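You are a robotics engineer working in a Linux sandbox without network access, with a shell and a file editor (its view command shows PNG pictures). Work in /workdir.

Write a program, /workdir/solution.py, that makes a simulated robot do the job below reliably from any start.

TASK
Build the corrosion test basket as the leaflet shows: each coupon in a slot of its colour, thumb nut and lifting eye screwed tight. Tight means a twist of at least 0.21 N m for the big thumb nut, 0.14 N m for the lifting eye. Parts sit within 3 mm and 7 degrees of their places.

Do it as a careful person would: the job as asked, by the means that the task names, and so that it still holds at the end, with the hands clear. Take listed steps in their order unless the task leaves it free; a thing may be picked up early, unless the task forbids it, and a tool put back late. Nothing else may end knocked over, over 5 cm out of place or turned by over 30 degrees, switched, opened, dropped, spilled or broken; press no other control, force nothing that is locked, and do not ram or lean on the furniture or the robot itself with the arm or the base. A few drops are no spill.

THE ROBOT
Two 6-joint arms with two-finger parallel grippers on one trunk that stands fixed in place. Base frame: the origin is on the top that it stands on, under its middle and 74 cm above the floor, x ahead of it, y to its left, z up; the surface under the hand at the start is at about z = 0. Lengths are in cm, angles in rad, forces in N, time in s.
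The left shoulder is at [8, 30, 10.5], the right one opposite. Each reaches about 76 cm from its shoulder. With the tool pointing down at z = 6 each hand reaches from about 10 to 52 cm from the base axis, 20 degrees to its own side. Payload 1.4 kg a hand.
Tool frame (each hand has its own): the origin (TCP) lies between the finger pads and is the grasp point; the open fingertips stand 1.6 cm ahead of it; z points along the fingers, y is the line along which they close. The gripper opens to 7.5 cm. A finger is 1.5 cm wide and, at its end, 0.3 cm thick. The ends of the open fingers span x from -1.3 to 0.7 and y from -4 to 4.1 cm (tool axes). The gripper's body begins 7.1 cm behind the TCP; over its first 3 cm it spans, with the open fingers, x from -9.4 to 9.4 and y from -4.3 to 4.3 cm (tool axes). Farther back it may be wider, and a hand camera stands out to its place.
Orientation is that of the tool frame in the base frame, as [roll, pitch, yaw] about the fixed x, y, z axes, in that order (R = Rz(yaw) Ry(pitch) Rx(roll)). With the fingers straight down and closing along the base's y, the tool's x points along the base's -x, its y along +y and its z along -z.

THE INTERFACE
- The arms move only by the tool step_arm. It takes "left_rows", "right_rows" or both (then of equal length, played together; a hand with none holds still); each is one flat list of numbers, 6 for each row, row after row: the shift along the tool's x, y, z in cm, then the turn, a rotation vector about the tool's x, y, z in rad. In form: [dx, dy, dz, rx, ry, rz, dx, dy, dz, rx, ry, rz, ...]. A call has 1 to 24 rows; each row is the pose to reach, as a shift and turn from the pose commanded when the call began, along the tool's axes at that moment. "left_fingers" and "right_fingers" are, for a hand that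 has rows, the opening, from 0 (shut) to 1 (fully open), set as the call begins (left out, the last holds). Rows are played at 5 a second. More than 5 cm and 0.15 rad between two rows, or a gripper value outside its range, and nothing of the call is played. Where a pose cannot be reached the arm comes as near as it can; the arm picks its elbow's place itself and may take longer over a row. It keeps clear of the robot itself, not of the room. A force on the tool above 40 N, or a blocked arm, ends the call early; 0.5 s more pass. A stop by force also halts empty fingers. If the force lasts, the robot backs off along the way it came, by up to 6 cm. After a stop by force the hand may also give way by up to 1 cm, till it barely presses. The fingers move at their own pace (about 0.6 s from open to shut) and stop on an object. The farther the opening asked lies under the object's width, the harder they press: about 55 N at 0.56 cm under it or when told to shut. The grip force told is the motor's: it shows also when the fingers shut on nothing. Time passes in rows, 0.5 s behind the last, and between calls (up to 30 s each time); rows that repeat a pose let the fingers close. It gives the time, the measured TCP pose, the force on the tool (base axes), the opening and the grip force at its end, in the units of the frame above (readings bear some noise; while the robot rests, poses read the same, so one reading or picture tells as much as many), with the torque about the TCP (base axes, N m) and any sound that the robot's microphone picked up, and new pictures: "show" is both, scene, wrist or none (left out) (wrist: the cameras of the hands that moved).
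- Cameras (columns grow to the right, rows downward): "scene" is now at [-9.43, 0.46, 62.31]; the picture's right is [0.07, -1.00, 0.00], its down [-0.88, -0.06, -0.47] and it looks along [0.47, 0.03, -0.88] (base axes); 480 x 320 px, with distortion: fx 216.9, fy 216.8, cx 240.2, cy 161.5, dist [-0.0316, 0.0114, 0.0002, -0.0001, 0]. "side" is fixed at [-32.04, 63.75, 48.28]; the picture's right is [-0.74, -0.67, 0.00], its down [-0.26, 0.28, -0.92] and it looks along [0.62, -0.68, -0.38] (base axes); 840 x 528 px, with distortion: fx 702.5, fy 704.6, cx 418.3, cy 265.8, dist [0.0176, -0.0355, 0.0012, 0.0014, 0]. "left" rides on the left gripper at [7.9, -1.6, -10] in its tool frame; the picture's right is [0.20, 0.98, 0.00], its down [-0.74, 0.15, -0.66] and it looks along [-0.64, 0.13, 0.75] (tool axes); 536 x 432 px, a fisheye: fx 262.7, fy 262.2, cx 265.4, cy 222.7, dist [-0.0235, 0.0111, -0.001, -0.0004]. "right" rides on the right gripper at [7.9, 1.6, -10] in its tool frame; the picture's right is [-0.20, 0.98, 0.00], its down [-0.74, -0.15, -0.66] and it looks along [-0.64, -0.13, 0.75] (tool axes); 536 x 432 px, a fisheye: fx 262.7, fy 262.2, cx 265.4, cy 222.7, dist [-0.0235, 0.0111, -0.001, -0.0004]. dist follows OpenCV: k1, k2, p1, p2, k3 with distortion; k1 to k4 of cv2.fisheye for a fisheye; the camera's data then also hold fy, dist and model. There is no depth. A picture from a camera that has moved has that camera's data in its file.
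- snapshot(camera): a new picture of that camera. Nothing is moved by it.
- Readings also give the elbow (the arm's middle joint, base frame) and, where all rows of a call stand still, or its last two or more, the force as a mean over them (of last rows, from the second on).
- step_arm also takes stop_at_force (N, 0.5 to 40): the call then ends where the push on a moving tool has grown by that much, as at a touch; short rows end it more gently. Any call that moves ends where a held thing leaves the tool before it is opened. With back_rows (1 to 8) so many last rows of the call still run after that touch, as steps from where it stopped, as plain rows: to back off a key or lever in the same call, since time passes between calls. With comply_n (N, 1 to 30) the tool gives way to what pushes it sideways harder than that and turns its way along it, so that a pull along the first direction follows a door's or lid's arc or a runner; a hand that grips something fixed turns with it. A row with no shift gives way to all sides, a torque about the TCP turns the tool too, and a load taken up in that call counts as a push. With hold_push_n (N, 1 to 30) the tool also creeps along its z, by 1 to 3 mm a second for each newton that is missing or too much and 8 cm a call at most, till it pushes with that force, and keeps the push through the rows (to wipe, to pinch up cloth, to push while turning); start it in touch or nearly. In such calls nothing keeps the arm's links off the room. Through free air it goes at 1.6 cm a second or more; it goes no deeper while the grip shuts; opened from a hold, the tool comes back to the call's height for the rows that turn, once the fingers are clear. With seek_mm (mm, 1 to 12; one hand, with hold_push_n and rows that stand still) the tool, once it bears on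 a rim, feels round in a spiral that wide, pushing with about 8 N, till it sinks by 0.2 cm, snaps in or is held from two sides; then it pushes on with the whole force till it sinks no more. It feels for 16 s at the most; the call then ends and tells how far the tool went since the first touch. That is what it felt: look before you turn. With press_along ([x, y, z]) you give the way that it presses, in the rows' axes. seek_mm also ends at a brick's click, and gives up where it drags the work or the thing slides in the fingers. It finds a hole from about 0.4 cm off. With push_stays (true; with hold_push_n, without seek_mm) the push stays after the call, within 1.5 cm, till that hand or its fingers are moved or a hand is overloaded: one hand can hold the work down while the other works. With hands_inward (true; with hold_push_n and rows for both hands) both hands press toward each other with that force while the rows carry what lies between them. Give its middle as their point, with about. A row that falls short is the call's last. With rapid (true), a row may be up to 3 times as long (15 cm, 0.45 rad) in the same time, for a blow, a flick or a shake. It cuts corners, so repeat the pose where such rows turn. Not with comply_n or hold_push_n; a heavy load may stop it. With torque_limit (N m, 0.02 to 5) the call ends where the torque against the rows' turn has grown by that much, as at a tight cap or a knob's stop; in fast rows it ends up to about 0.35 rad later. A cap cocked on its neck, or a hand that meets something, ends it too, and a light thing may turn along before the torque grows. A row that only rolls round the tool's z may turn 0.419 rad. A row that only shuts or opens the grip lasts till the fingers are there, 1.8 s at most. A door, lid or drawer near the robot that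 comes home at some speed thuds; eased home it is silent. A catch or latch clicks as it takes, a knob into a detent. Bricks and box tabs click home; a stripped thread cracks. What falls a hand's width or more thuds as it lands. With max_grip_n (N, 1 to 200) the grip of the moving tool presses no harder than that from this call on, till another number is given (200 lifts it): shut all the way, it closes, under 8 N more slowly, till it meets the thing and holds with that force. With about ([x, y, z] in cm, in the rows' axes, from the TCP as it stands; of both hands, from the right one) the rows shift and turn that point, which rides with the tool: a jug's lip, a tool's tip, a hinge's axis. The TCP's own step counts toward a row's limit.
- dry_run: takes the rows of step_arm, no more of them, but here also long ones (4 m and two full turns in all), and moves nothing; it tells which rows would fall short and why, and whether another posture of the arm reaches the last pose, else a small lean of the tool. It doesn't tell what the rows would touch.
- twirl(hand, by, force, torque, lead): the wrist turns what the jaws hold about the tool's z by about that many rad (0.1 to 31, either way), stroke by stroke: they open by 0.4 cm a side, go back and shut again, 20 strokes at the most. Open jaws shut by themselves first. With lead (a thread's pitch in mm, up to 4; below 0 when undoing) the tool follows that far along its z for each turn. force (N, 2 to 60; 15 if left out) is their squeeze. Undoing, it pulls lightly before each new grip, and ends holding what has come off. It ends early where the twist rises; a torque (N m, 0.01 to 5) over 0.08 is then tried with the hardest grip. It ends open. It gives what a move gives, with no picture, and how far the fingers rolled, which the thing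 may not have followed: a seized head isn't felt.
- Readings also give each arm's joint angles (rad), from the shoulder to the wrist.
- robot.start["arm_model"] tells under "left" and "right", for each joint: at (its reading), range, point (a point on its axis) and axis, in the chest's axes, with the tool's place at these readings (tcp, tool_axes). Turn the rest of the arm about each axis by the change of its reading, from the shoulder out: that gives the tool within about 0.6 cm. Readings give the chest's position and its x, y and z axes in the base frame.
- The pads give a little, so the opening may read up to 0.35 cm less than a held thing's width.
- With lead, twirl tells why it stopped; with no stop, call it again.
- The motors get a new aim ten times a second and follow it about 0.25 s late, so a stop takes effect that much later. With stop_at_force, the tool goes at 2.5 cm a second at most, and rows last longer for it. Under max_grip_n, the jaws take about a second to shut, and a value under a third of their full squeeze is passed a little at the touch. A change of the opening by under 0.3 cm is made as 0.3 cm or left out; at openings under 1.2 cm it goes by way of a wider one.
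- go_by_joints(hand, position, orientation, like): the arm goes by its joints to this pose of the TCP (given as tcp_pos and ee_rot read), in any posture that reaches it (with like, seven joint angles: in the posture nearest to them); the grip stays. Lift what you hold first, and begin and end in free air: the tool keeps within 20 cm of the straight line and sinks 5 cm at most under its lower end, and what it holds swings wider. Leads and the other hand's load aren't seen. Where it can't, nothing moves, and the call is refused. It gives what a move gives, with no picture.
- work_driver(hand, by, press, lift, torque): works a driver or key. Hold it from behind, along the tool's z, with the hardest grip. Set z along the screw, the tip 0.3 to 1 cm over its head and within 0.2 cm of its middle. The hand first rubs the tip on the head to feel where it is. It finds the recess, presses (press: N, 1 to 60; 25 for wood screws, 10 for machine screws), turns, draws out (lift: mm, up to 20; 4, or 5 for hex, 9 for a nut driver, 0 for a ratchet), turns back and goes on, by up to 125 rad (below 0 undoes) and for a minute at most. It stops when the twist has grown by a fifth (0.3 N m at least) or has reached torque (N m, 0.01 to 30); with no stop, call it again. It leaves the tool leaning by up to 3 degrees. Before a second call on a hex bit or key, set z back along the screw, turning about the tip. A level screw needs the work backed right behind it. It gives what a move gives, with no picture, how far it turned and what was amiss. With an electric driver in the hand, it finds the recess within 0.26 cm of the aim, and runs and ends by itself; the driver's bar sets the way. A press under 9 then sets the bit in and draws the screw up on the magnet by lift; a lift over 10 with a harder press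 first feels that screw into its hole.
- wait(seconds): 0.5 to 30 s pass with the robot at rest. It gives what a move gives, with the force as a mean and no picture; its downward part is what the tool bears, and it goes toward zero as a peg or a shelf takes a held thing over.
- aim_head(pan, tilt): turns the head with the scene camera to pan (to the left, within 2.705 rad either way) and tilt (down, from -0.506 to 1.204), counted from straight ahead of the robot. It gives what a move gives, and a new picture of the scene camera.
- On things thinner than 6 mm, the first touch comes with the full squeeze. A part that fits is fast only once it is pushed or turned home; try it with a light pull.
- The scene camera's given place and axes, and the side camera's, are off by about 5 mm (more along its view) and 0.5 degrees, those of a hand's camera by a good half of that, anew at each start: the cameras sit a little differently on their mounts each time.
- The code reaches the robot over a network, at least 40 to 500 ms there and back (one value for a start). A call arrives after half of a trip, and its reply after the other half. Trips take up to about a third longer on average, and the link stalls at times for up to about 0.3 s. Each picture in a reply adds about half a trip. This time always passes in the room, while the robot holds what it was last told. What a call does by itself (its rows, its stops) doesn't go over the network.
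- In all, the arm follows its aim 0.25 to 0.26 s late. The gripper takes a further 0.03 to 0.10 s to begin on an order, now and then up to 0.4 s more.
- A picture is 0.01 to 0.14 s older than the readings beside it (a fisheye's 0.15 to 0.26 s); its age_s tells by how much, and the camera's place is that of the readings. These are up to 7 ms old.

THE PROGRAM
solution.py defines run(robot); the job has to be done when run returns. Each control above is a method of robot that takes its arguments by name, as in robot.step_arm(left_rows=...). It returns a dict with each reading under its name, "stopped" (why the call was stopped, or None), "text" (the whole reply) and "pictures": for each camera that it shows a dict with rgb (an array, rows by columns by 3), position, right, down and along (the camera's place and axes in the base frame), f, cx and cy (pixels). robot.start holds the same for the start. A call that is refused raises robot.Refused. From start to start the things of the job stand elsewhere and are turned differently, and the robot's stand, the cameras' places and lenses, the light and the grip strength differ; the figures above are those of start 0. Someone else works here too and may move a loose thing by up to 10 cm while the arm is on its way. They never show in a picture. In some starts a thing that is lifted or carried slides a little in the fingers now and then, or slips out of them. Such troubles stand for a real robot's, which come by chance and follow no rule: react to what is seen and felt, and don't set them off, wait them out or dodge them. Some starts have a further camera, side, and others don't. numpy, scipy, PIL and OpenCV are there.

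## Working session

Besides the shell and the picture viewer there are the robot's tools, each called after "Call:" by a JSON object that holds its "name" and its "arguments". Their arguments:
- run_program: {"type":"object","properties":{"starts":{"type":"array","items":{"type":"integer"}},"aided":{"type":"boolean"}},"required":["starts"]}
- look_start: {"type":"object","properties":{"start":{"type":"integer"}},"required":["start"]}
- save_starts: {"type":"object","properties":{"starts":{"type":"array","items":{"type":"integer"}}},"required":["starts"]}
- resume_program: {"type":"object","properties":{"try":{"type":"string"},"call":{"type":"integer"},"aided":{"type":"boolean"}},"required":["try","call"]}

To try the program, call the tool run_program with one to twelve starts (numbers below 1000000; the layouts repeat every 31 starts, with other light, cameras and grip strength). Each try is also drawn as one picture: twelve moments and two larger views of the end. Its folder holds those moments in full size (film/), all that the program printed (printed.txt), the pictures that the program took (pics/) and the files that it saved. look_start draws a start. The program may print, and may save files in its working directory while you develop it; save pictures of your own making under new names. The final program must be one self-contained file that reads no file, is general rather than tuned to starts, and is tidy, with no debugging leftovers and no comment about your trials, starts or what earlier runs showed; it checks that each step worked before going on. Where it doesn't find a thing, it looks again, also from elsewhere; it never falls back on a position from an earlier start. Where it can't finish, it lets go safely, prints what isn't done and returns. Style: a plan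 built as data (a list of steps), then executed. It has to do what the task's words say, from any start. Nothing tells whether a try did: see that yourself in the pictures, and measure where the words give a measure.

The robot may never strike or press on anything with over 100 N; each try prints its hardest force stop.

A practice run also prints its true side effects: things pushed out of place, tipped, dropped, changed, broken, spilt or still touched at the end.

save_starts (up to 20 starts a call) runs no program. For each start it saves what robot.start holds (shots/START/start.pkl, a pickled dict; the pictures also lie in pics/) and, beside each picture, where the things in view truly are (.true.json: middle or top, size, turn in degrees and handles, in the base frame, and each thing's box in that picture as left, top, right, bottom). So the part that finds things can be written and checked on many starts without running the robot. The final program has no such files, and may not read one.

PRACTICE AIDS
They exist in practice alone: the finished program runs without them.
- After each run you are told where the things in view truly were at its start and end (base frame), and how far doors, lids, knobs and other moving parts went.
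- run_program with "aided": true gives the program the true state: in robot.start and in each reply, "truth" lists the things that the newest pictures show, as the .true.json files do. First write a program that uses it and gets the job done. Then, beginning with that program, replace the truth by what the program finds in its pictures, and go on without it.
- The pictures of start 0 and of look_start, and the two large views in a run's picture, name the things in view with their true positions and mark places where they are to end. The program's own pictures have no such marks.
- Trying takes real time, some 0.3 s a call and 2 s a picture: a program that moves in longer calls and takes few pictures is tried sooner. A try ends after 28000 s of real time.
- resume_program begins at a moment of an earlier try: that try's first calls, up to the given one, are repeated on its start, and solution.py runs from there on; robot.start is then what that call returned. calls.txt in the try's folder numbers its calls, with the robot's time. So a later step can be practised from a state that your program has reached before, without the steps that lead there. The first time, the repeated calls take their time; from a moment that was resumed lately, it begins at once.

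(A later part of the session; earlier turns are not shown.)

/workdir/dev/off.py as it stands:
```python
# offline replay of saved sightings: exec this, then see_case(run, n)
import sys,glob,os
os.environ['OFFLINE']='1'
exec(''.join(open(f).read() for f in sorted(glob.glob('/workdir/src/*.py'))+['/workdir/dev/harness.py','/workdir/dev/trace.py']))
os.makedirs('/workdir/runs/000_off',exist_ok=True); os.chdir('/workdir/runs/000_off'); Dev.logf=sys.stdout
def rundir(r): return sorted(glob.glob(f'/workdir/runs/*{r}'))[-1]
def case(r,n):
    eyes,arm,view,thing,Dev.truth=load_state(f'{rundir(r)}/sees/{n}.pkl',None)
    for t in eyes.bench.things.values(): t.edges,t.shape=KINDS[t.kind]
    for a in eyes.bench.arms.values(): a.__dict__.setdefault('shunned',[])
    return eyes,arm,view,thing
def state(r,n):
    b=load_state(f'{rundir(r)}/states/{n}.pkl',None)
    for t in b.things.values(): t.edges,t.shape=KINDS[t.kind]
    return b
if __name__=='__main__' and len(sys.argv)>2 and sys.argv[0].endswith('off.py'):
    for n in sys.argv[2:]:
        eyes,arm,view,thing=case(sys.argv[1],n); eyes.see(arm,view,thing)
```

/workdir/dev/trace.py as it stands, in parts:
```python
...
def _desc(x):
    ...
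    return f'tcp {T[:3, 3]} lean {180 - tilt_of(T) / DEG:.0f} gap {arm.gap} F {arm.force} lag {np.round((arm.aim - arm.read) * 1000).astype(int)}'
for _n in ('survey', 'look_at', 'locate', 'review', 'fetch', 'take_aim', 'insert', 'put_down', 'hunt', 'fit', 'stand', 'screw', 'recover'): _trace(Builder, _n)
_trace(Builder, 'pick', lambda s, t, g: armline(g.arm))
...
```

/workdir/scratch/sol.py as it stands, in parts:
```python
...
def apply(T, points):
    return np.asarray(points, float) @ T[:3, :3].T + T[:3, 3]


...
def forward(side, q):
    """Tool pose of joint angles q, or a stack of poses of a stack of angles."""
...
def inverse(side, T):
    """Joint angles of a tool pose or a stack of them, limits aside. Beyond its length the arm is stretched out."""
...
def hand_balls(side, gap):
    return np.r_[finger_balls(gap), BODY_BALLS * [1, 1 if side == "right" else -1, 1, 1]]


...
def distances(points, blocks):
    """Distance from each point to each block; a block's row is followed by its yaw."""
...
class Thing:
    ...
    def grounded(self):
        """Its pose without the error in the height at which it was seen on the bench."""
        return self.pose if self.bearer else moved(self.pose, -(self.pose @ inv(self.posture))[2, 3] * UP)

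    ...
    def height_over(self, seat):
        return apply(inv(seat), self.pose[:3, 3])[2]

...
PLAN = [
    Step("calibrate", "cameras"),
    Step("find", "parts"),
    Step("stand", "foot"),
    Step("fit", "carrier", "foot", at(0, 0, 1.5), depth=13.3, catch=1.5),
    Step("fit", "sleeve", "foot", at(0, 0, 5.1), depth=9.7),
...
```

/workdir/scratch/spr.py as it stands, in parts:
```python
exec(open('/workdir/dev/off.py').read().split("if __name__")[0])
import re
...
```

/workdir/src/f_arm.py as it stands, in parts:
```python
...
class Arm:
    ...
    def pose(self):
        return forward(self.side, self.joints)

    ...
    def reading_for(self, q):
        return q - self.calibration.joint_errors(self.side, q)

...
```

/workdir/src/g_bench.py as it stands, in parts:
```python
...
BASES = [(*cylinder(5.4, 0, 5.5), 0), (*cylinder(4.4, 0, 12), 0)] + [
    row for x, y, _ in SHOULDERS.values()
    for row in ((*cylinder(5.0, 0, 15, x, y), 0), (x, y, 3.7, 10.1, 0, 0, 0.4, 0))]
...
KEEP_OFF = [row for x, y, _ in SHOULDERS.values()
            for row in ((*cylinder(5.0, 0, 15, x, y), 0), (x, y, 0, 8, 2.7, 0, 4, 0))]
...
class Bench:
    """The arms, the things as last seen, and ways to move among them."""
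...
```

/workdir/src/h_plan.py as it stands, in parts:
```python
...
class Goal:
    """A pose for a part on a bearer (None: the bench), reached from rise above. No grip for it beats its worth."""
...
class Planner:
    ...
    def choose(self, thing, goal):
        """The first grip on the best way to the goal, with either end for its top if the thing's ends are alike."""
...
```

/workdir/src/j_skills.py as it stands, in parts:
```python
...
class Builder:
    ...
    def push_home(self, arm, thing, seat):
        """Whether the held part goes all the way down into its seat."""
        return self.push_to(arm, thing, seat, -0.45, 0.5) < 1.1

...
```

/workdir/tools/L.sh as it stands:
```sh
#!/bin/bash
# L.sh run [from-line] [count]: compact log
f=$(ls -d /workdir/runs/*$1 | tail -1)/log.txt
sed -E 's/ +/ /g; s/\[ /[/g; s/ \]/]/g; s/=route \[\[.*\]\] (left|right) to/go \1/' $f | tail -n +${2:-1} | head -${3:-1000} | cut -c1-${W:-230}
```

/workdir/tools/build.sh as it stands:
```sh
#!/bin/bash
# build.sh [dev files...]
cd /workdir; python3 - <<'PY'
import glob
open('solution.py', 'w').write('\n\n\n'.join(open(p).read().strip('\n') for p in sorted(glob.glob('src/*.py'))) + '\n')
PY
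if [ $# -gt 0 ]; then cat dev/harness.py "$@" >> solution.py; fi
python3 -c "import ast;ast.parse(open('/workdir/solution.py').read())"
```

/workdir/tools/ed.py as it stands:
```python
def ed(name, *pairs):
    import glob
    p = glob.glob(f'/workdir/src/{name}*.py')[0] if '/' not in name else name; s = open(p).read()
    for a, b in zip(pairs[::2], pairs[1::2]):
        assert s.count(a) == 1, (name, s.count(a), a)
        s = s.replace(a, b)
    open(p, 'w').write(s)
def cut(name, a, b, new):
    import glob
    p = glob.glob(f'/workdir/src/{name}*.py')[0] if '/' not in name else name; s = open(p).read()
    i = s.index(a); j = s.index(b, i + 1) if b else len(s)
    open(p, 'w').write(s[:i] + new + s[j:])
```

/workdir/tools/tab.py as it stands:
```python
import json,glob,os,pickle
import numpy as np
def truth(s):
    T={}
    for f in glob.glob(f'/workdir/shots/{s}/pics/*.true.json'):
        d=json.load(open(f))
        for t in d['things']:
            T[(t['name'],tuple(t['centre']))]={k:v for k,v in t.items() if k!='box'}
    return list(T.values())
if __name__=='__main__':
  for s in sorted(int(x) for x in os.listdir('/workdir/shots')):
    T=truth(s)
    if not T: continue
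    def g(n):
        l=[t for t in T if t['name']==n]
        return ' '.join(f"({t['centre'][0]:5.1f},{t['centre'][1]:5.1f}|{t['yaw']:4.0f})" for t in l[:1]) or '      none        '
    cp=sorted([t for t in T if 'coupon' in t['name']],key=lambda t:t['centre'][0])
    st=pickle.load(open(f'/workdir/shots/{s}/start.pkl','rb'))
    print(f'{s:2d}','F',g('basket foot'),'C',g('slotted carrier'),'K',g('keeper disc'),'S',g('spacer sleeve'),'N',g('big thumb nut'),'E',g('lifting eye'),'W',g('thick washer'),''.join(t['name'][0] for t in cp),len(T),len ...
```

```bash
cd /workdir; cat > scratch/e.py <<'E'
from ed import ed
ed('j_', "if not self.push_home(arm, thing, seat) and (catch or thing.height_over(seat) > 1.05):", "if not self.push_home(arm, thing, seat) and catch:")
E
PYTHONPATH=tools python3 scratch/e.py; ls shots | tr '\n' ' '; head -12 dev/lib.py; (OMP_NUM_THREADS=1 python3 dev/p1.py 0 1 2 3 4 5 6 7 8 9 10 11 12 44 14 15 > scratch/pa.txt 2>&1 &  OMP_NUM_THREADS=1 python3 dev/p1.py 16 17 18 19 20 21 22 23 24 25 26 27 28 29 30 > scratch/pb.txt 2>&1; wait); cat scratch/pa.txt scratch/pb.txt
```

```text
0 1 10 11 12 14 15 16 17 18 19 2 20 21 22 23 24 25 26 27 28 29 3 30 31 32 33 34 4 44 5 6 7 8 9 import sys,glob,pickle,os,time
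sys.path.insert(0,'/workdir/tools')
exec(''.join(open(f).read() for f in sorted(glob.glob('/workdir/src/*.py'))))
from tab import truth
from PIL import Image
np.set_printoptions(precision=2,suppress=True,linewidth=170)
NAMES={'foot': 'basket foot', 'carrier': 'slotted carrier', 'keeper': 'keeper disc', 'sleeve': 'spacer sleeve', 'nut': 'big thumb nut', 'eye': 'lifting eye','rack':'thick washer'}
def tpose(T,k):
    l=[t for t in T if t['name']==NAMES[k]]
    if not l: return None
    t=l[0]
    if k=='rack': return at(*t['centre'][:2],0,(t['yaw']+90)*DEG)@at(10.5,3.2)
0 t9 cost 5.2 [16.5  8.7] -> [18.   7.5] l2.4(20)  ca:l2.2(-25) sl:r2.2(-30) co:r2.5(10) co:r2.5(10) co:r2.6(0) co:r2.3(35) co:r2.3(-10) co:r2.5(10) gu:r2.5(10) gu:r2.6(0) gu:r2.5(10) ke:l2.4(20) wa:l2.4(20) nu:r2.4(20) scr:l2.4(0) ey:viar1.6(16)r1.9(90) scr:l2.1(0)
1 t8 cost 2.3 [21.1 18.2] -> [30.  6.] l2.4(20)  ca:l2.2(-25) sl:r2.2(-30) co:l2.6(5) co:r2.1(15) co:r2.3(15) co:l2.3(35) co:l2.3(35) co:r2.3(35) gu:r2.4(20) gu:r2.4(-10) gu:r2.5(-10) ke:l2.4(20) wa:l2.4(20) nu:r2.4(20) scr:l2.1(10) ey:l2.0(80) scr:l1.8(5)
2 t9 cost 1.6 [43.4  4. ] -> [18.   1.5] l2.3(30)  ca:l2.3(-25) sl:l2.3(-30) co:r2.3(35) co:r2.6(0) co:r2.6(5) co:r2.6(5) co:r2.6(5) co:r2.3(35) gu:r2.5(0) gu:r2.6(0) gu:r2.5(-10) ke:l2.4(20) wa:l2.4(-20) nu:l2.4(-20) scr:l2.2(10) ey:l1.9(85) scr:l2.0(5)
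3 t10 cost 4.6 [25.1 -2. ]  ca:l2.2(-20) sl:r2.3(-30) co:r2.6(5) co:r2.6(0) co:r2.3(35) co:r2.3(35) co:r2.6(0) co:r2.6(5) gu:r2.6(0) gu:r2.6(0) gu:r2.5(10) ke:l2.4(20) wa:r2.4(-20) nu:l2.4(20) scr:r2.1(10) ey:viar1.7(3)l1.9(80) scr:r1.8(5)
4 t8 cost 3.6 [22.8 -2.5] -> [19.5  3. ] l2.4(20)  ca:l2.1(-25) sl:r2.2(-30) co:r2.5(10) co:r2.5(5) co:r2.6(0) co:r2.3(35) co:r2.3(35) co:r2.5(-5) gu:r2.6(0) gu:r2.3(30) gu:r2.5(10) ke:l2.4(20) wa:r2.4(20) nu:r2.2(-20) scr:l2.2(10) ey:viar1.7(-13)r2.0(80) scr:l2.0(5)
5 t9 cost 5.0 [22.   9.7]  ca:l2.3(-25) sl:l2.3(-30) co:r2.4(-5) co:l2.3(15) co:r2.3(35) co:r2.1(15) co:r2.3(15) co:r1.9(20) gu:r2.5(0) gu:r2.4(20) gu:r2.3(20) ke:l2.4(20) wa:l2.4(20) nu:l2.4(10) scr:l2.4(0) ey:viar1.7(13)r2.0(80) scr:l2.1(0)
6 t9 cost 1.4 [11.6 11.1] -> [21.  9.] l2.4(20)  ca:l2.2(-25) sl:l2.2(-30) co:l2.5(10) co:l2.5(10) co:l2.3(15) co:r2.3(15) co:r2.3(15) co:r2.3(35) gu:r2.5(-10) gu:r2.4(20) gu:r2.5(-10) ke:l2.4(20) wa:l2.5(10) nu:l2.4(10) scr:l2.4(0) ey:r2.0(80) scr:l2.1(0)
7 t10 cost 5.1 [25.  2.]  ca:l2.1(-25) sl:r2.2(-30) co:r2.5(0) co:r2.3(35) co:r2.4(-5) co:r2.5(10) co:r2.5(10) co:r2.3(15) gu:r2.6(0) gu:r2.5(10) gu:r2.5(10) ke:l2.4(20) wa:l2.4(20) nu:l2.2(10) scr:l2.0(10) ey:vial1.7(43)r1.9(80) scr:l1.8(5)
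8 t16 cost 5.6 [25.6 16.1] -> [28.5 12. ] l2.4(20)  ca:l2.4(-25) sl:l2.2(-20) co:l2.6(5) co:l2.5(10) co:l2.3(15) co:l2.3(35) co:l2.3(35) co:r2.3(35) gu:r2.3(-20) gu:l2.3(30) gu:r2.5(-10) ke:l2.4(20) wa:l2.4(10) nu:l2.4(20) scr:l2.3(0) ey:vial1.7(-3)l2.0(80) scr:l2.0(5)
9 t19 cost 5.5 [33.9  2. ] -> [22.5 -1.5] l2.4(20)  ca:l2.4(-25) sl:r2.2(-20) co:r2.5(10) co:r2.3(15) co:r2.6(5) co:r2.6(0) co:r2.3(35) co:r2.4(-10) gu:r2.5(10) gu:r2.6(0) gu:r2.6(0) ke:l2.4(20) wa:l2.4(20) nu:r2.4(20) scr:r2.1(10) ey:vial1.7(23)l2.0(80) scr:r1.9(5)
10 t6 cost 1.7 [28.6 21. ] -> [27.  13.5] l2.4(20)  ca:l2.0(-25) sl:l2.1(-30) co:l2.6(0) co:l2.6(0) co:l2.6(0) co:l2.3(35) co:l2.3(35) co:l2.4(-15) gu:l2.4(-10) gu:l2.3(30) gu:r2.5(-10) ke:l2.4(20) wa:l2.5(10) nu:l2.4(10) scr:l2.4(0) ey:r1.9(80) scr:l2.0(0)
11 t9 cost 3.4 [36.6  0. ] -> [30. -3.] r2.3(30)  ca:l2.2(-25) sl:l2.3(-30) co:r2.3(35) co:r2.4(-25) co:r2.5(5) co:r2.5(10) co:r2.5(10) co:r2.4(-5) gu:r2.6(0) gu:r2.5(10) gu:r2.4(-20) ke:l2.4(20) wa:r2.4(20) nu:r2.4(-20) scr:r1.9(10) ey:r1.9(85) scr:r1.2(5)
12 t9 cost 4.6 [22.6 -7.3]  ca:l2.0(-25) sl:r2.3(-30) co:r2.1(30) co:r2.3(35) co:r2.6(0) co:r2.6(0) co:r2.6(0) co:r2.6(0) gu:r2.6(0) gu:r2.6(0) gu:r2.5(10) ke:l2.4(20) wa:r2.5(10) nu:r2.4(-20) scr:r2.3(0) ey:viar1.7(-3)l2.0(80) scr:r2.0(5)
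44 t7 cost 1.0 [22.7 -3.2]  ca:l2.0(-25) sl:r2.2(-30) co:r2.6(5) co:r2.6(0) co:r2.3(35) co:r2.3(35) co:r2.6(0) co:r2.5(10) gu:r2.6(0) gu:r2.6(0) gu:r2.5(10) ke:l2.4(20) wa:r2.4(20) nu:r2.4(20) scr:r2.1(0) ey:r1.9(85) scr:r1.9(5)
14 t8 cost 1.9 [31.   3.2] -> [25.5  6. ] l2.4(20)  ca:l2.2(-25) sl:r2.3(-30) co:r2.5(-5) co:l2.3(15) co:r2.5(-5) co:r2.3(15) co:r2.3(15) co:r2.3(15) gu:r2.6(0) gu:r2.4(20) gu:r2.5(-10) ke:l2.4(20) wa:l2.4(20) nu:r2.2(-20) scr:l2.2(0) ey:r1.9(90) scr:l1.9(5)
15 t19 cost 5.6 [20.   8.5] -> [21.  6.] l2.4(20)  ca:l2.1(-25) sl:l2.1(-30) co:r2.5(10) co:r2.5(10) co:r2.5(10) co:r2.4(5) co:l2.3(15) co:r2.3(35) gu:r2.5(10) gu:r2.5(-10) gu:r2.4(-10) ke:l2.4(20) wa:l2.5(10) nu:r2.1(-20) scr:l2.3(0) ey:vial1.6(23)r1.9(90) scr:l2.0(5)
16 t9 cost 5.5 [ 19.4 -10.4] -> [21. -6.] r2.4(20)  ca:r2.2(-25) sl:r2.3(-30) co:r2.6(0) co:r2.5(-15) co:r2.3(35) co:r2.6(0) co:r2.6(0) co:r2.5(0) gu:r2.6(0) gu:r2.6(0) gu:r2.5(10) ke:l2.4(20) wa:r2.4(10) nu:r1.9(-10) scr:r2.3(0) ey:vial1.7(-23)l2.0(80) scr:r2.0(5)
17 t7 cost 1.3 [15.2  7.3] -> [18.  6.] l2.4(20)  ca:l2.3(-25) sl:l2.3(-30) co:l2.3(15) co:r2.3(35) co:r2.6(0) co:r2.5(10) co:r2.5(10) co:r2.3(15) gu:r2.6(0) gu:r2.5(10) gu:r2.5(10) ke:l2.4(20) wa:l2.4(20) nu:l2.4(20) scr:l2.4(0) ey:r1.9(85) scr:l2.0(0)
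18 t7 cost 1.8 [14.4  4.9] -> [19.5  9. ] l2.4(20)  ca:l2.1(-25) sl:l2.3(-30) co:l2.5(10) co:l2.4(10) co:r2.6(-5) co:r2.3(15) co:r2.3(15) co:r2.3(15) gu:r2.6(0) gu:r2.4(20) gu:r2.5(-10) ke:l2.4(20) wa:l2.4(20) nu:l2.2(-20) scr:l2.4(0) ey:r1.9(90) scr:l2.1(0)
19 t5 cost 4.0 [39.8 26.1] -> [ 16.5 -10.5] l2.3(30)  ca:r1.6(-25) sl:r2.1(-30) co:r2.3(35) co:l2.3(15) co:r2.6(0) co:r2.6(5) co:r2.4(10) co:r2.1(-5) gu:r2.6(0) gu:r2.5(10) gu:r2.5(-10) ke:l2.4(20) wa:r2.4(10) nu:l2.4(20) scr:r2.4(0) ey:r1.6(80) scr:r2.0(0)
20 t7 cost 1.8 [36.7 15.1] -> [18.  10.5] l2.4(20)  ca:l2.0(-25) sl:r2.3(-30) co:r2.3(15) co:l2.4(5) co:l2.5(10) co:l2.5(10) co:l2.3(15) co:r2.3(15) gu:r2.5(0) gu:r2.5(-10) gu:r2.4(20) ke:l2.4(20) wa:l2.4(20) nu:l2.4(20) scr:l2.4(0) ey:r1.9(85) scr:l2.0(0)
21 t8 cost 5.1 [25.5  1.8]  ca:l2.1(-25) sl:r2.3(-30) co:l2.0(20) co:r2.5(10) co:r2.5(10) co:r2.5(10) co:r2.6(0) co:r2.3(35) gu:r2.5(10) gu:r2.6(0) gu:r2.5(-10) ke:l2.4(20) wa:r2.4(-20) nu:l2.4(20) scr:l2.0(10) ey:vial1.7(3)r1.9(80) scr:l1.8(5)
22 t7 cost 5.4 [13.1 11.7] -> [18.   4.5] l2.4(20)  ca:l2.1(-25) sl:r2.2(-30) co:r2.5(10) co:r2.6(0) co:l2.4(10) co:l2.3(15) co:r2.5(10) co:r2.3(15) gu:r2.6(0) gu:r2.6(0) gu:r2.5(10) ke:l2.3(-30) wa:l2.5(10) nu:r2.4(-20) scr:l2.3(0) ey:viar1.6(6)l1.9(85) scr:l2.0(5)
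23 t9 cost 5.3 [21.8 14.6] -> [24.  10.5] l2.4(20)  ca:l2.2(-25) sl:l2.3(-30) co:l2.6(0) co:l2.6(5) co:l2.3(35) co:l2.3(35) co:l2.3(35) co:r2.3(35) gu:l2.4(20) gu:r2.4(-20) gu:r2.5(-10) ke:l2.4(20) wa:l2.5(10) nu:l2.4(20) scr:l2.4(0) ey:viar1.6(3)r1.9(90) scr:l2.0(0)
24 t8 cost 5.4 [17.5 10.8] -> [19.5 10.5] l2.4(20)  ca:l2.0(-25) sl:r2.3(-30) co:l2.5(10) co:l2.5(10) co:r2.3(15) co:l2.3(35) co:l2.5(10) co:l2.5(10) gu:r2.4(20) gu:r2.5(-10) gu:r2.5(-10) ke:l2.4(20) wa:l2.4(20) nu:l2.2(-20) scr:l2.4(0) ey:vial1.6(-3)r1.9(85) scr:l2.1(0)
25 t8 cost 2.7 [17.1 11. ] -> [16.5  0. ] l2.4(20)  ca:l2.4(-25) sl:r2.3(-30) co:r2.6(0) co:l2.3(15) co:l2.5(10) co:r2.3(35) co:r2.3(15) co:l2.3(40) gu:r2.4(10) gu:r2.5(-10) gu:r2.4(20) ke:l2.4(20) wa:r2.4(-20) nu:l2.4(20) scr:r2.2(10) ey:l1.8(90) scr:r1.9(5)
26 t8 cost 3.3 [22.5 20.1] -> [16.5 10.5] l2.3(30)  ca:l1.6(-25) sl:l2.1(-30) co:l2.3(35) co:l2.6(0) co:l2.6(5) co:l2.5(10) co:l2.3(15) co:l2.3(35) gu:r2.4(0) gu:r2.4(-20) gu:r2.4(20) ke:l2.4(20) wa:l2.4(20) nu:r2.4(20) scr:l2.4(0) ey:r2.0(80) scr:l2.0(0)
27 t10 cost 1.9 [23. 14.] -> [25.5  9. ] l2.4(20)  ca:l2.4(-25) sl:l2.3(-30) co:r2.3(15) co:l2.3(35) co:l2.6(5) co:l2.5(10) co:l2.3(15) co:r2.3(15) gu:r2.5(-10) gu:r2.5(-10) gu:r2.4(20) ke:l2.4(20) wa:l2.4(10) nu:l2.4(20) scr:l2.3(0) ey:l1.7(90) scr:l2.0(5)
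28 t9 cost 1.1 [27.8  6.6]  ca:l2.2(-20) sl:l2.3(-30) co:l2.4(10) co:l2.3(15) co:r2.2(-5) co:r2.3(15) co:r2.3(15) co:l2.3(40) gu:r2.5(-10) gu:r2.4(20) gu:r2.4(-20) ke:l2.4(20) wa:l2.4(20) nu:l2.4(-20) scr:l2.1(10) ey:r1.9(85) scr:l1.9(5)
29 t19 cost 8.0 [36.6 10.3] -> [19.5 -1.5] l2.4(20)  ca:l2.1(-25) sl:l2.2(-30) co:r2.3(35) co:r2.6(0) co:r2.6(5) co:r2.6(5) co:r2.6(0) co:r2.3(35) gu:r2.6(0) gu:r2.6(0) gu:r2.4(-10) ke:l2.4(20) wa:r2.4(20) nu:r2.4(20) scr:r2.1(0) ey:vial1.5(-6)l2.0(80) scr:r1.9(5)
30 t11 cost 5.9 [37.6  9.8] -> [27.  3.] l2.4(20)  ca:l2.3(-25) sl:r2.1(-30) co:l2.5(10) co:r2.3(15) co:r2.4(5) co:r2.3(35) co:r2.3(35) co:r2.3(15) gu:r2.5(-10) gu:r2.6(0) gu:r2.5(10) ke:l2.4(20) wa:l2.4(-20) nu:r2.4(20) scr:l2.1(10) ey:vial1.6(13)r1.9(85) scr:l1.8(5)
```

```bash
cd /workdir; W=200 tools/L.sh 033_start133 1 5000 | awk '/STATE 4[0-9] 3 fit/{p=1} p' | grep -av "in_hand\|sight_\|spot_\|refine_" | head -52 | cut -c1-200; echo; W=200 tools/L.sh 033_start136 1 5000 | awk '/18 fit eye/{p=1} p' | grep -av "in_hand\|sight_\|spot_\|refine_" | head -62 | cut -c1-200
```

```text
[47 143.7] STATE 47 3 fit carrier
[47 143.7] fit <fit carrier>
[47 143.7] .fetch <fit carrier>
[47 143.7] ..review
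[48 143.7] ..pick carrier grip(2.2 right w2.4 lean -25/25 to foot)
[48 143.7] ...go left [8.27 61.97 24.86] lean 28
[50 153.1] ...go right [13.68 13.77 6.45] lean 25
[54 167.4] ...=see True right carrier est [13.99 13.65 0.07] yaw -170.0 tilt 0.4 TRUE [14.5, 13.7, 1.8] z0 0.0 yaw -170.0 tilt 0
[55 170.0] ...=settle None miss [0.03 -0.26 -0.24] rot [-0.55 0.08 -0.25] droop [0 0 0 0 0 0]
[56 171.4] ! step_arm None | right hand out of reach, approached as far as the arm can: row 4 (row 4: the arm would meet the robot's body; short by 0.8 cm and 0.0 rad)
[56 171.4] TROUBLE the right arm was stopped: out of reach
[56 171.4] recover <fit carrier>
[57 172.7] .=fingers None tcp [13.42 13.91 4.93] lean 24 gap 4.21 F [0.2 -0.2 0.3] lag [0 -1 1 -1 0 0]
[58 174.5] fit <fit carrier>
[58 174.5] .fetch <fit carrier>
[58 174.5] ..review
[59 174.5] ..pick carrier grip(2.2 left w2.4 lean -25/25 to foot)
[59 174.5] ...go right [8.27 -61.97 24.86] lean 28
[62 188.4] ...go left [13.5 13.7 6.52] lean 25
[66 201.6] ...=see True left carrier est [14.01 13.7 0.15] yaw -170.5 tilt 0.5 TRUE [14.5, 13.7, 1.8] z0 0.0 yaw -170.0 tilt 0
[67 203.4] ! step_arm None | left hand out of reach, approached as far as the arm can: row 4 (row 4: the arm would meet the robot's body; short by 0.9 cm and 0.0 rad)
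[67 203.4] TROUBLE the left arm was stopped: out of reach
[67 203.4] recover <fit carrier>
[68 204.6] .=fingers None tcp [13.64 13.77 4.68] lean 25 gap 4.21 F [-0.3 0.3 0.9] lag [0 0 0 0 0 0]
[69 206.5] fit <fit carrier>
[69 206.5] .fetch <fit carrier>
[69 206.5] ..review
[70 206.5] ..pick carrier grip(2.1 left w2.4 lean -25/25 to foot)
[70 206.5] ...go left [14.33 14.14 6.59] lean 25
[71 211.5] ! step_arm None | left hand out of reach, approached as far as the arm can: row 20 (row 20: the arm would meet the robot's body; short by 0.2 cm and 0.087 rad)
[71 211.5] TROUBLE the left arm was stopped: out of reach
[71 211.5] recover <fit carrier>
[72 212.8] .=fingers None tcp [12.07 21.06 7.82] lean 8 gap 4.21 F [0.8 0.2 -1.] lag [0 0 0 0 0 0]
[73 214.6] fit <fit carrier>
[73 214.6] .fetch <fit carrier>
[73 214.6] ..review
[74 214.6] ..pick carrier grip(1.9 left w2.4 lean -15/15 to foot)
[74 214.6] ...go left [13.7 13.75 6.6] lean 15
[76 218.8] ...=see True left carrier est [14.05 13.71 0.11] yaw -170.5 tilt 0.4 TRUE [14.5, 13.7, 1.8] z0 0.0 yaw -170.0 tilt 0
[77 221.3] ...=settle None miss [0.06 -0.16 0.07] rot [-0.42 -0.3 -1.04] droop [0 0 0 0 0 0]
[78 223.2] ...=settle None miss [0.12 -0.03 0.03] rot [0.15 0.07 0.05] droop [0 0 0 0 0 0]
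[79 225.0] ...=fingers None tcp [13.85 13.75 3.85] lean 15 gap 2.3 F [-0.4 -1.6 -0.6] lag [-6 -3 3 -2 -1 8]
[80 227.1] ..=pick None tcp [13.93 13.73 6.99] lean 15 gap 2.3 F [0.2 0.3 -3.2] lag [-3 0 -9 -4 26 6]
[80 227.1] .insert carrier 13.30 1.50
[80 227.1] ..take_aim carrier 13.30
[80 227.1] ...go left [19.58 6.75 20.13] lean 15
[82 229.7] ...=see True left carrier est [19.77 6.66 16.54] yaw -163.9 tilt 0.4 inhand [-0.75 0.01 3.68] TRUE [20.1, 6.7, 18.2] z0 16.4 yaw -163.0 tilt 0
[82 229.7] ...=see True left foot est [26.5 2.93 0.03] yaw -163.9 tilt 0.5 TRUE [26.8, 3.1, 7.4] z0 0.0 yaw -163.0 tilt 0
[86 238.7] ...=settle None miss [-0.06 0.07 -0.07] rot [0.17 -0.16 0.17] droop [0 -4 6 -4 4 1]
[87 241.1] ...=push_to -0.09 to 11.90 rel [-0.1 -0.03 11.81 -0.34 -0.07 0.08] F [-0.1 -1.2 -2.2]
[87 241.1] ..=enter True carrier at -1.49
[88 242.8] ..=push_to 0.05 to 9.80 rel [-0. -0.03 9.85 -0.04 -0.02 0.12] F [0.3 -1.1 -3.1]

[446 851.8] STATE 446 18 fit eye
[446 851.8] fit <fit eye>
[446 851.8] .fetch <fit eye>
[446 851.8] ..review
[447 851.8] ..pick eye grip(1.7 right w3.1 lean 85/85 to foot)
[447 851.8] ...go right [9.5 -13.81 4.66] lean 18
[449 859.7] ! step_arm None | right hand out of reach, approached as far as the arm can: row 5 (row 5: the arm would meet the robot's body; short by 0.7 cm and 0.0 rad)
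[449 859.7] TROUBLE the right arm was stopped: out of reach
[449 859.7] recover <fit eye>
[450 861.0] .=fingers None tcp [9.33 -13.94 5.24] lean 18 gap 4.94 F [1.2 -0.1 0.] lag [0 0 -1 0 0 0]
[451 862.9] fit <fit eye>
[451 862.9] .fetch <fit eye>
[451 862.9] ..review
[452 862.9] ..pick eye grip(1.6 left w3.1 lean 80/100 to foot)
[452 862.9] ...go right [8.27 -61.97 24.86] lean 28
[455 876.1] ...go left [9.77 -13.72 4.73] lean 3
[459 892.4] ...=see True left eye est [12.51 -13.17 1.66] yaw -70.9 tilt 103.0 TRUE [9.8, -13.7, 0.8] z0 -0.7 yaw -70.0 tilt 104
[460 893.7] ! step_arm None | left hand out of reach, approached as far as the arm can: row 2 (row 2: the arm would meet the robot's body; short by 1.2 cm and 0.017 rad)
[460 893.7] TROUBLE the left arm was stopped: out of reach
[460 893.7] recover <fit eye>
[461 894.9] .=fingers None tcp [9.51 -14.25 4.82] lean 3 gap 4.92 F [0.1 1.7 -0.5] lag [0 -1 1 0 0 0]
[462 896.7] fit <fit eye>
[462 896.7] .fetch <fit eye>
[462 896.7] ..review
[463 896.7] ..pick eye grip(1.3 right w3.1 lean 80/80 to foot)
[463 896.7] ...go left [8.27 61.97 24.86] lean 28
[466 913.0] ...go right [9.24 -14.3 4.96] lean 23
[469 926.2] ! step_arm None | right hand out of reach, approached as far as the arm can: row 8 (row 8: the arm would meet the robot's body; short by 0.8 cm and 0.0 rad)
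[469 926.2] TROUBLE the right arm was stopped: out of reach
[469 926.2] recover <fit eye>
[470 927.4] .=fingers None tcp [9.19 -14.2 5.63] lean 23 gap 4.94 F [0. 0. 2.] lag [-2 0 -1 0 2 2]
[471 929.2] fit <fit eye>
[471 929.2] .fetch <fit eye>
[471 929.2] ..review
[472 929.2] ..pick eye grip(1.7 left w2.1 lean 80/80 to None)
[472 929.2] ...go right [8.27 -61.97 24.86] lean 28
[475 943.0] ...go left [11.15 -13.35 5.41] lean 27
[479 957.8] ...=see True left eye est [12.31 -13.17 1.45] yaw -70.4 tilt 103.0 TRUE [9.8, -13.7, 0.8] z0 -0.7 yaw -70.0 tilt 104
[480 960.5] ...=settle None miss [-0.32 -0.23 -0.59] rot [0.15 -0.39 0.95] droop [0 0 0 0 0 0]
[481 962.0] ! step_arm None | left hand out of reach, approached as far as the arm can: row 4 (row 4: the arm would meet the robot's body; short by 1.0 cm and 0.0 rad)
[481 962.0] TROUBLE the left arm was stopped: out of reach
[481 962.0] recover <fit eye>
[482 963.2] .=fingers None tcp [10.96 -13.46 3.65] lean 27 gap 3.92 F [0.5 -0.3 0.2] lag [0 -1 0 0 -1 0]
[483 965.6] fit <fit eye>
[483 965.6] .fetch <fit eye>
[483 965.6] ..review
[484 965.6] ..pick eye grip(1.7 left w2.1 lean 90/90 to None)
[484 965.6] ...go left [11.12 -13.3 5.27] lean 20
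[486 967.7] ...=see True left eye est [12.4 -13.18 1.53] yaw -71.9 tilt 103.0 TRUE [9.8, -13.7, 0.8] z0 -0.7 yaw -70.0 tilt 104
[487 970.2] ...=settle None miss [0.25 0.24 -1.35] rot [1. 0.49 0.19] droop [0 0 0 0 0 0]
[490 976.5] ...=settle None miss [-0.08 0.05 0.19] rot [-0.25 -0.16 -0.1] droop [1 12 -5 1 -1 -1]
[491 978.4] ...=fingers None tcp [11.17 -13.24 2.59] lean 20 gap 2.06 F [-0.5 -1.3 0.5] lag [3 16 -10 6 -5 -1]
[492 980.4] ..=pick None tcp [11.19 -13.32 5.2] lean 20 gap 2.04 F [-0.4 -2.4 -0.5] lag [1 -3 -2 0 2 1]
[492 980.4] ..put_down eye
[492 980.4] ...go left [15.76 5.17 5.46] lean 20
[495 990.5] ...=see False left eye est [14.48 4.93 4.52] yaw 119.8 tilt 103.3 inhand [0.92 0. 1.34] TRUE [16.4, 5.8, 4.2] z0 2.5 yaw 124.0 tilt 108
[496 993.5] ...let_go eye
[498 995.7] ....=fingers None tcp [15.72 5.08 2.38] lean 20 gap 3.02 F [-1. 1.1 0.5] lag [1 12 -5 1 0 -1]
[499 998.1] ...locate eye
[499 998.1] ....look_at eye [left,right]
[499 998.1] .....go left [14.85 9.76 12.17] lean 20
[501 1003.1] .....=see True left eye est [15.24 4.12 1.21] yaw 124.5 tilt 103.0 TRUE [16.6, 5.6, 0.8] z0 -0.8 yaw 124.0 tilt 104
```

```bash
cd /workdir; cat > scratch/k5.py <<'E'
exec(open('/workdir/dev/off.py').read().split("if __name__")[0])
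new=Bench.leeway
def old(self, poses, balls):
    points = balls[::3, :3] @ np.swapaxes(poses[:, :3, :3], 1, 2) + poses[:, None, :3, 3]
    room = distances(points.astype(np.float32), np.array(BASES, np.float32)).min(2) - balls[::3, 3]
    return np.interp(room.min(1), (2, 5), (0.6, 1))
for r,n,k in (('033_start133',47,3),('033_start136',446,18)):
    for f in (old,new):
        Bench.leeway=f
        b=state(r,n); st=PLAN[k]; t=b.things[st.part]; base=b.things[st.on]
        for i in range(4):
            g=b.planner.choose(t,Goal(base.pose@st.seat,base,st.depth+.8)); T=t.grounded@g.hold
            balls=hand_balls(g.arm.side,g.handle.width+1.8); Tr=forward(g.arm.side,g.arm.reading_for(inverse(g.arm.side,T)))
            print(f.__name__,_desc(g),T[:3,3],*[(distances(apply(X,balls[:,:3]),np.array(KEEP_OFF))-balls[:,3:]).min(0) for X in (T,Tr)])
            g.arm.shunned.append(g.arm.reading_for(inverse(g.arm.side,T)))
E
python3 scratch/k5.py
```

```text
old grip(2.2 right w2.4 lean -20/20 to foot) [13.76 13.77  3.7 ] [ 5.5   1.96 34.24 29.1 ] [ 4.98  1.37 34.4  29.35]
old grip(2.1 left w2.4 lean -20/20 to foot) [13.76 13.77  3.7 ] [ 5.5   1.96 34.24 29.1 ] [ 5.69  2.2  34.11 28.91]
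old grip(2.0 left w2.4 lean -25/25 to foot) [14.48 14.15  3.7 ] [ 6.01  5.49 34.5  31.63] [ 6.25  5.92 34.7  32.  ]
old grip(1.9 left w2.4 lean -25/25 to foot) [14.36 14.21  3.7 ] [ 3.28  4.17 34.74 31.89] [ 3.56  4.52 34.97 32.31]
leeway grip(2.0 left w2.4 lean -25/25 to foot) [14.48 14.15  3.7 ] [ 6.01  5.49 34.5  31.63] [ 6.25  5.92 34.7  32.  ]
leeway grip(1.9 left w2.4 lean -25/25 to foot) [14.36 14.21  3.7 ] [ 3.28  4.17 34.74 31.89] [ 3.56  4.52 34.97 32.31]
leeway grip(1.7 left w2.4 lean -15/15 to foot) [13.85 13.76  3.69] [ 5.46  2.51 34.24 29.14] [ 5.72  2.63 34.07 28.93]
leeway grip(1.6 left w2.4 lean -25/25 to foot) [13.68 13.64  3.7 ] [ 7.41  3.14 31.85 26.42] [ 7.47  3.2  31.68 26.26]
old grip(1.6 left w3.1 lean 80/100 to foot) [  9.77 -13.72   1.81] [33.86 28.65  3.97  0.61] [34.27 29.03  4.15  0.82]
old grip(1.7 left w2.1 lean 80/80 to None) [ 11.31 -12.86   2.16] [30.78 26.98  6.12  1.66] [31.21 27.39  6.26  1.52]
old grip(1.7 right w2.1 lean 90/90 to None) [ 11.48 -12.79   2.23] [31.78 26.54  6.56  2.39] [31.92 27.11  6.12  2.04]
old grip(1.7 right w2.1 lean 90/90 to None) [ 11.57 -13.06   2.27] [34.07 28.89  4.03  1.19] [34.52 29.47  3.67  0.91]
leeway grip(1.7 right w2.1 lean -70/70 to None) [ 11.32 -13.15   2.15] [33.02 28.64  5.9   3.45] [33.42 29.1   5.61  3.42]
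leeway grip(1.7 right w2.1 lean 80/100 to None) [ 11.65 -12.73   2.26] [30.62 26.2   7.08  3.31] [30.53 26.83  6.68  3.04]
leeway grip(1.7 right w2.1 lean 90/90 to None) [ 11.48 -12.79   2.23] [31.78 26.54  6.56  2.39] [31.92 27.11  6.12  2.04]
leeway grip(1.7 left w2.1 lean 90/90 to None) [ 11.48 -12.79   2.23] [30.82 26.54  6.56  2.39] [31.3  26.99  6.62  2.38]
```

```bash
cd /workdir; PYTHONPATH=tools python3 -c "
from ed import ed
ed('g_','(0, 1.5, 3.5), (0.1, 0.5, 1)','(0, 2.2, 4), (0.1, 0.5, 1)','comes within about 1 cm of','comes within 1 or 2 cm of')"
sed -i "s/'screw', 'recover')/'screw', 'recover', 'seek', 'acquaint')/" dev/trace.py
tools/build.sh dev/trace.py dev/r1.py
```

```text
(no output)
```

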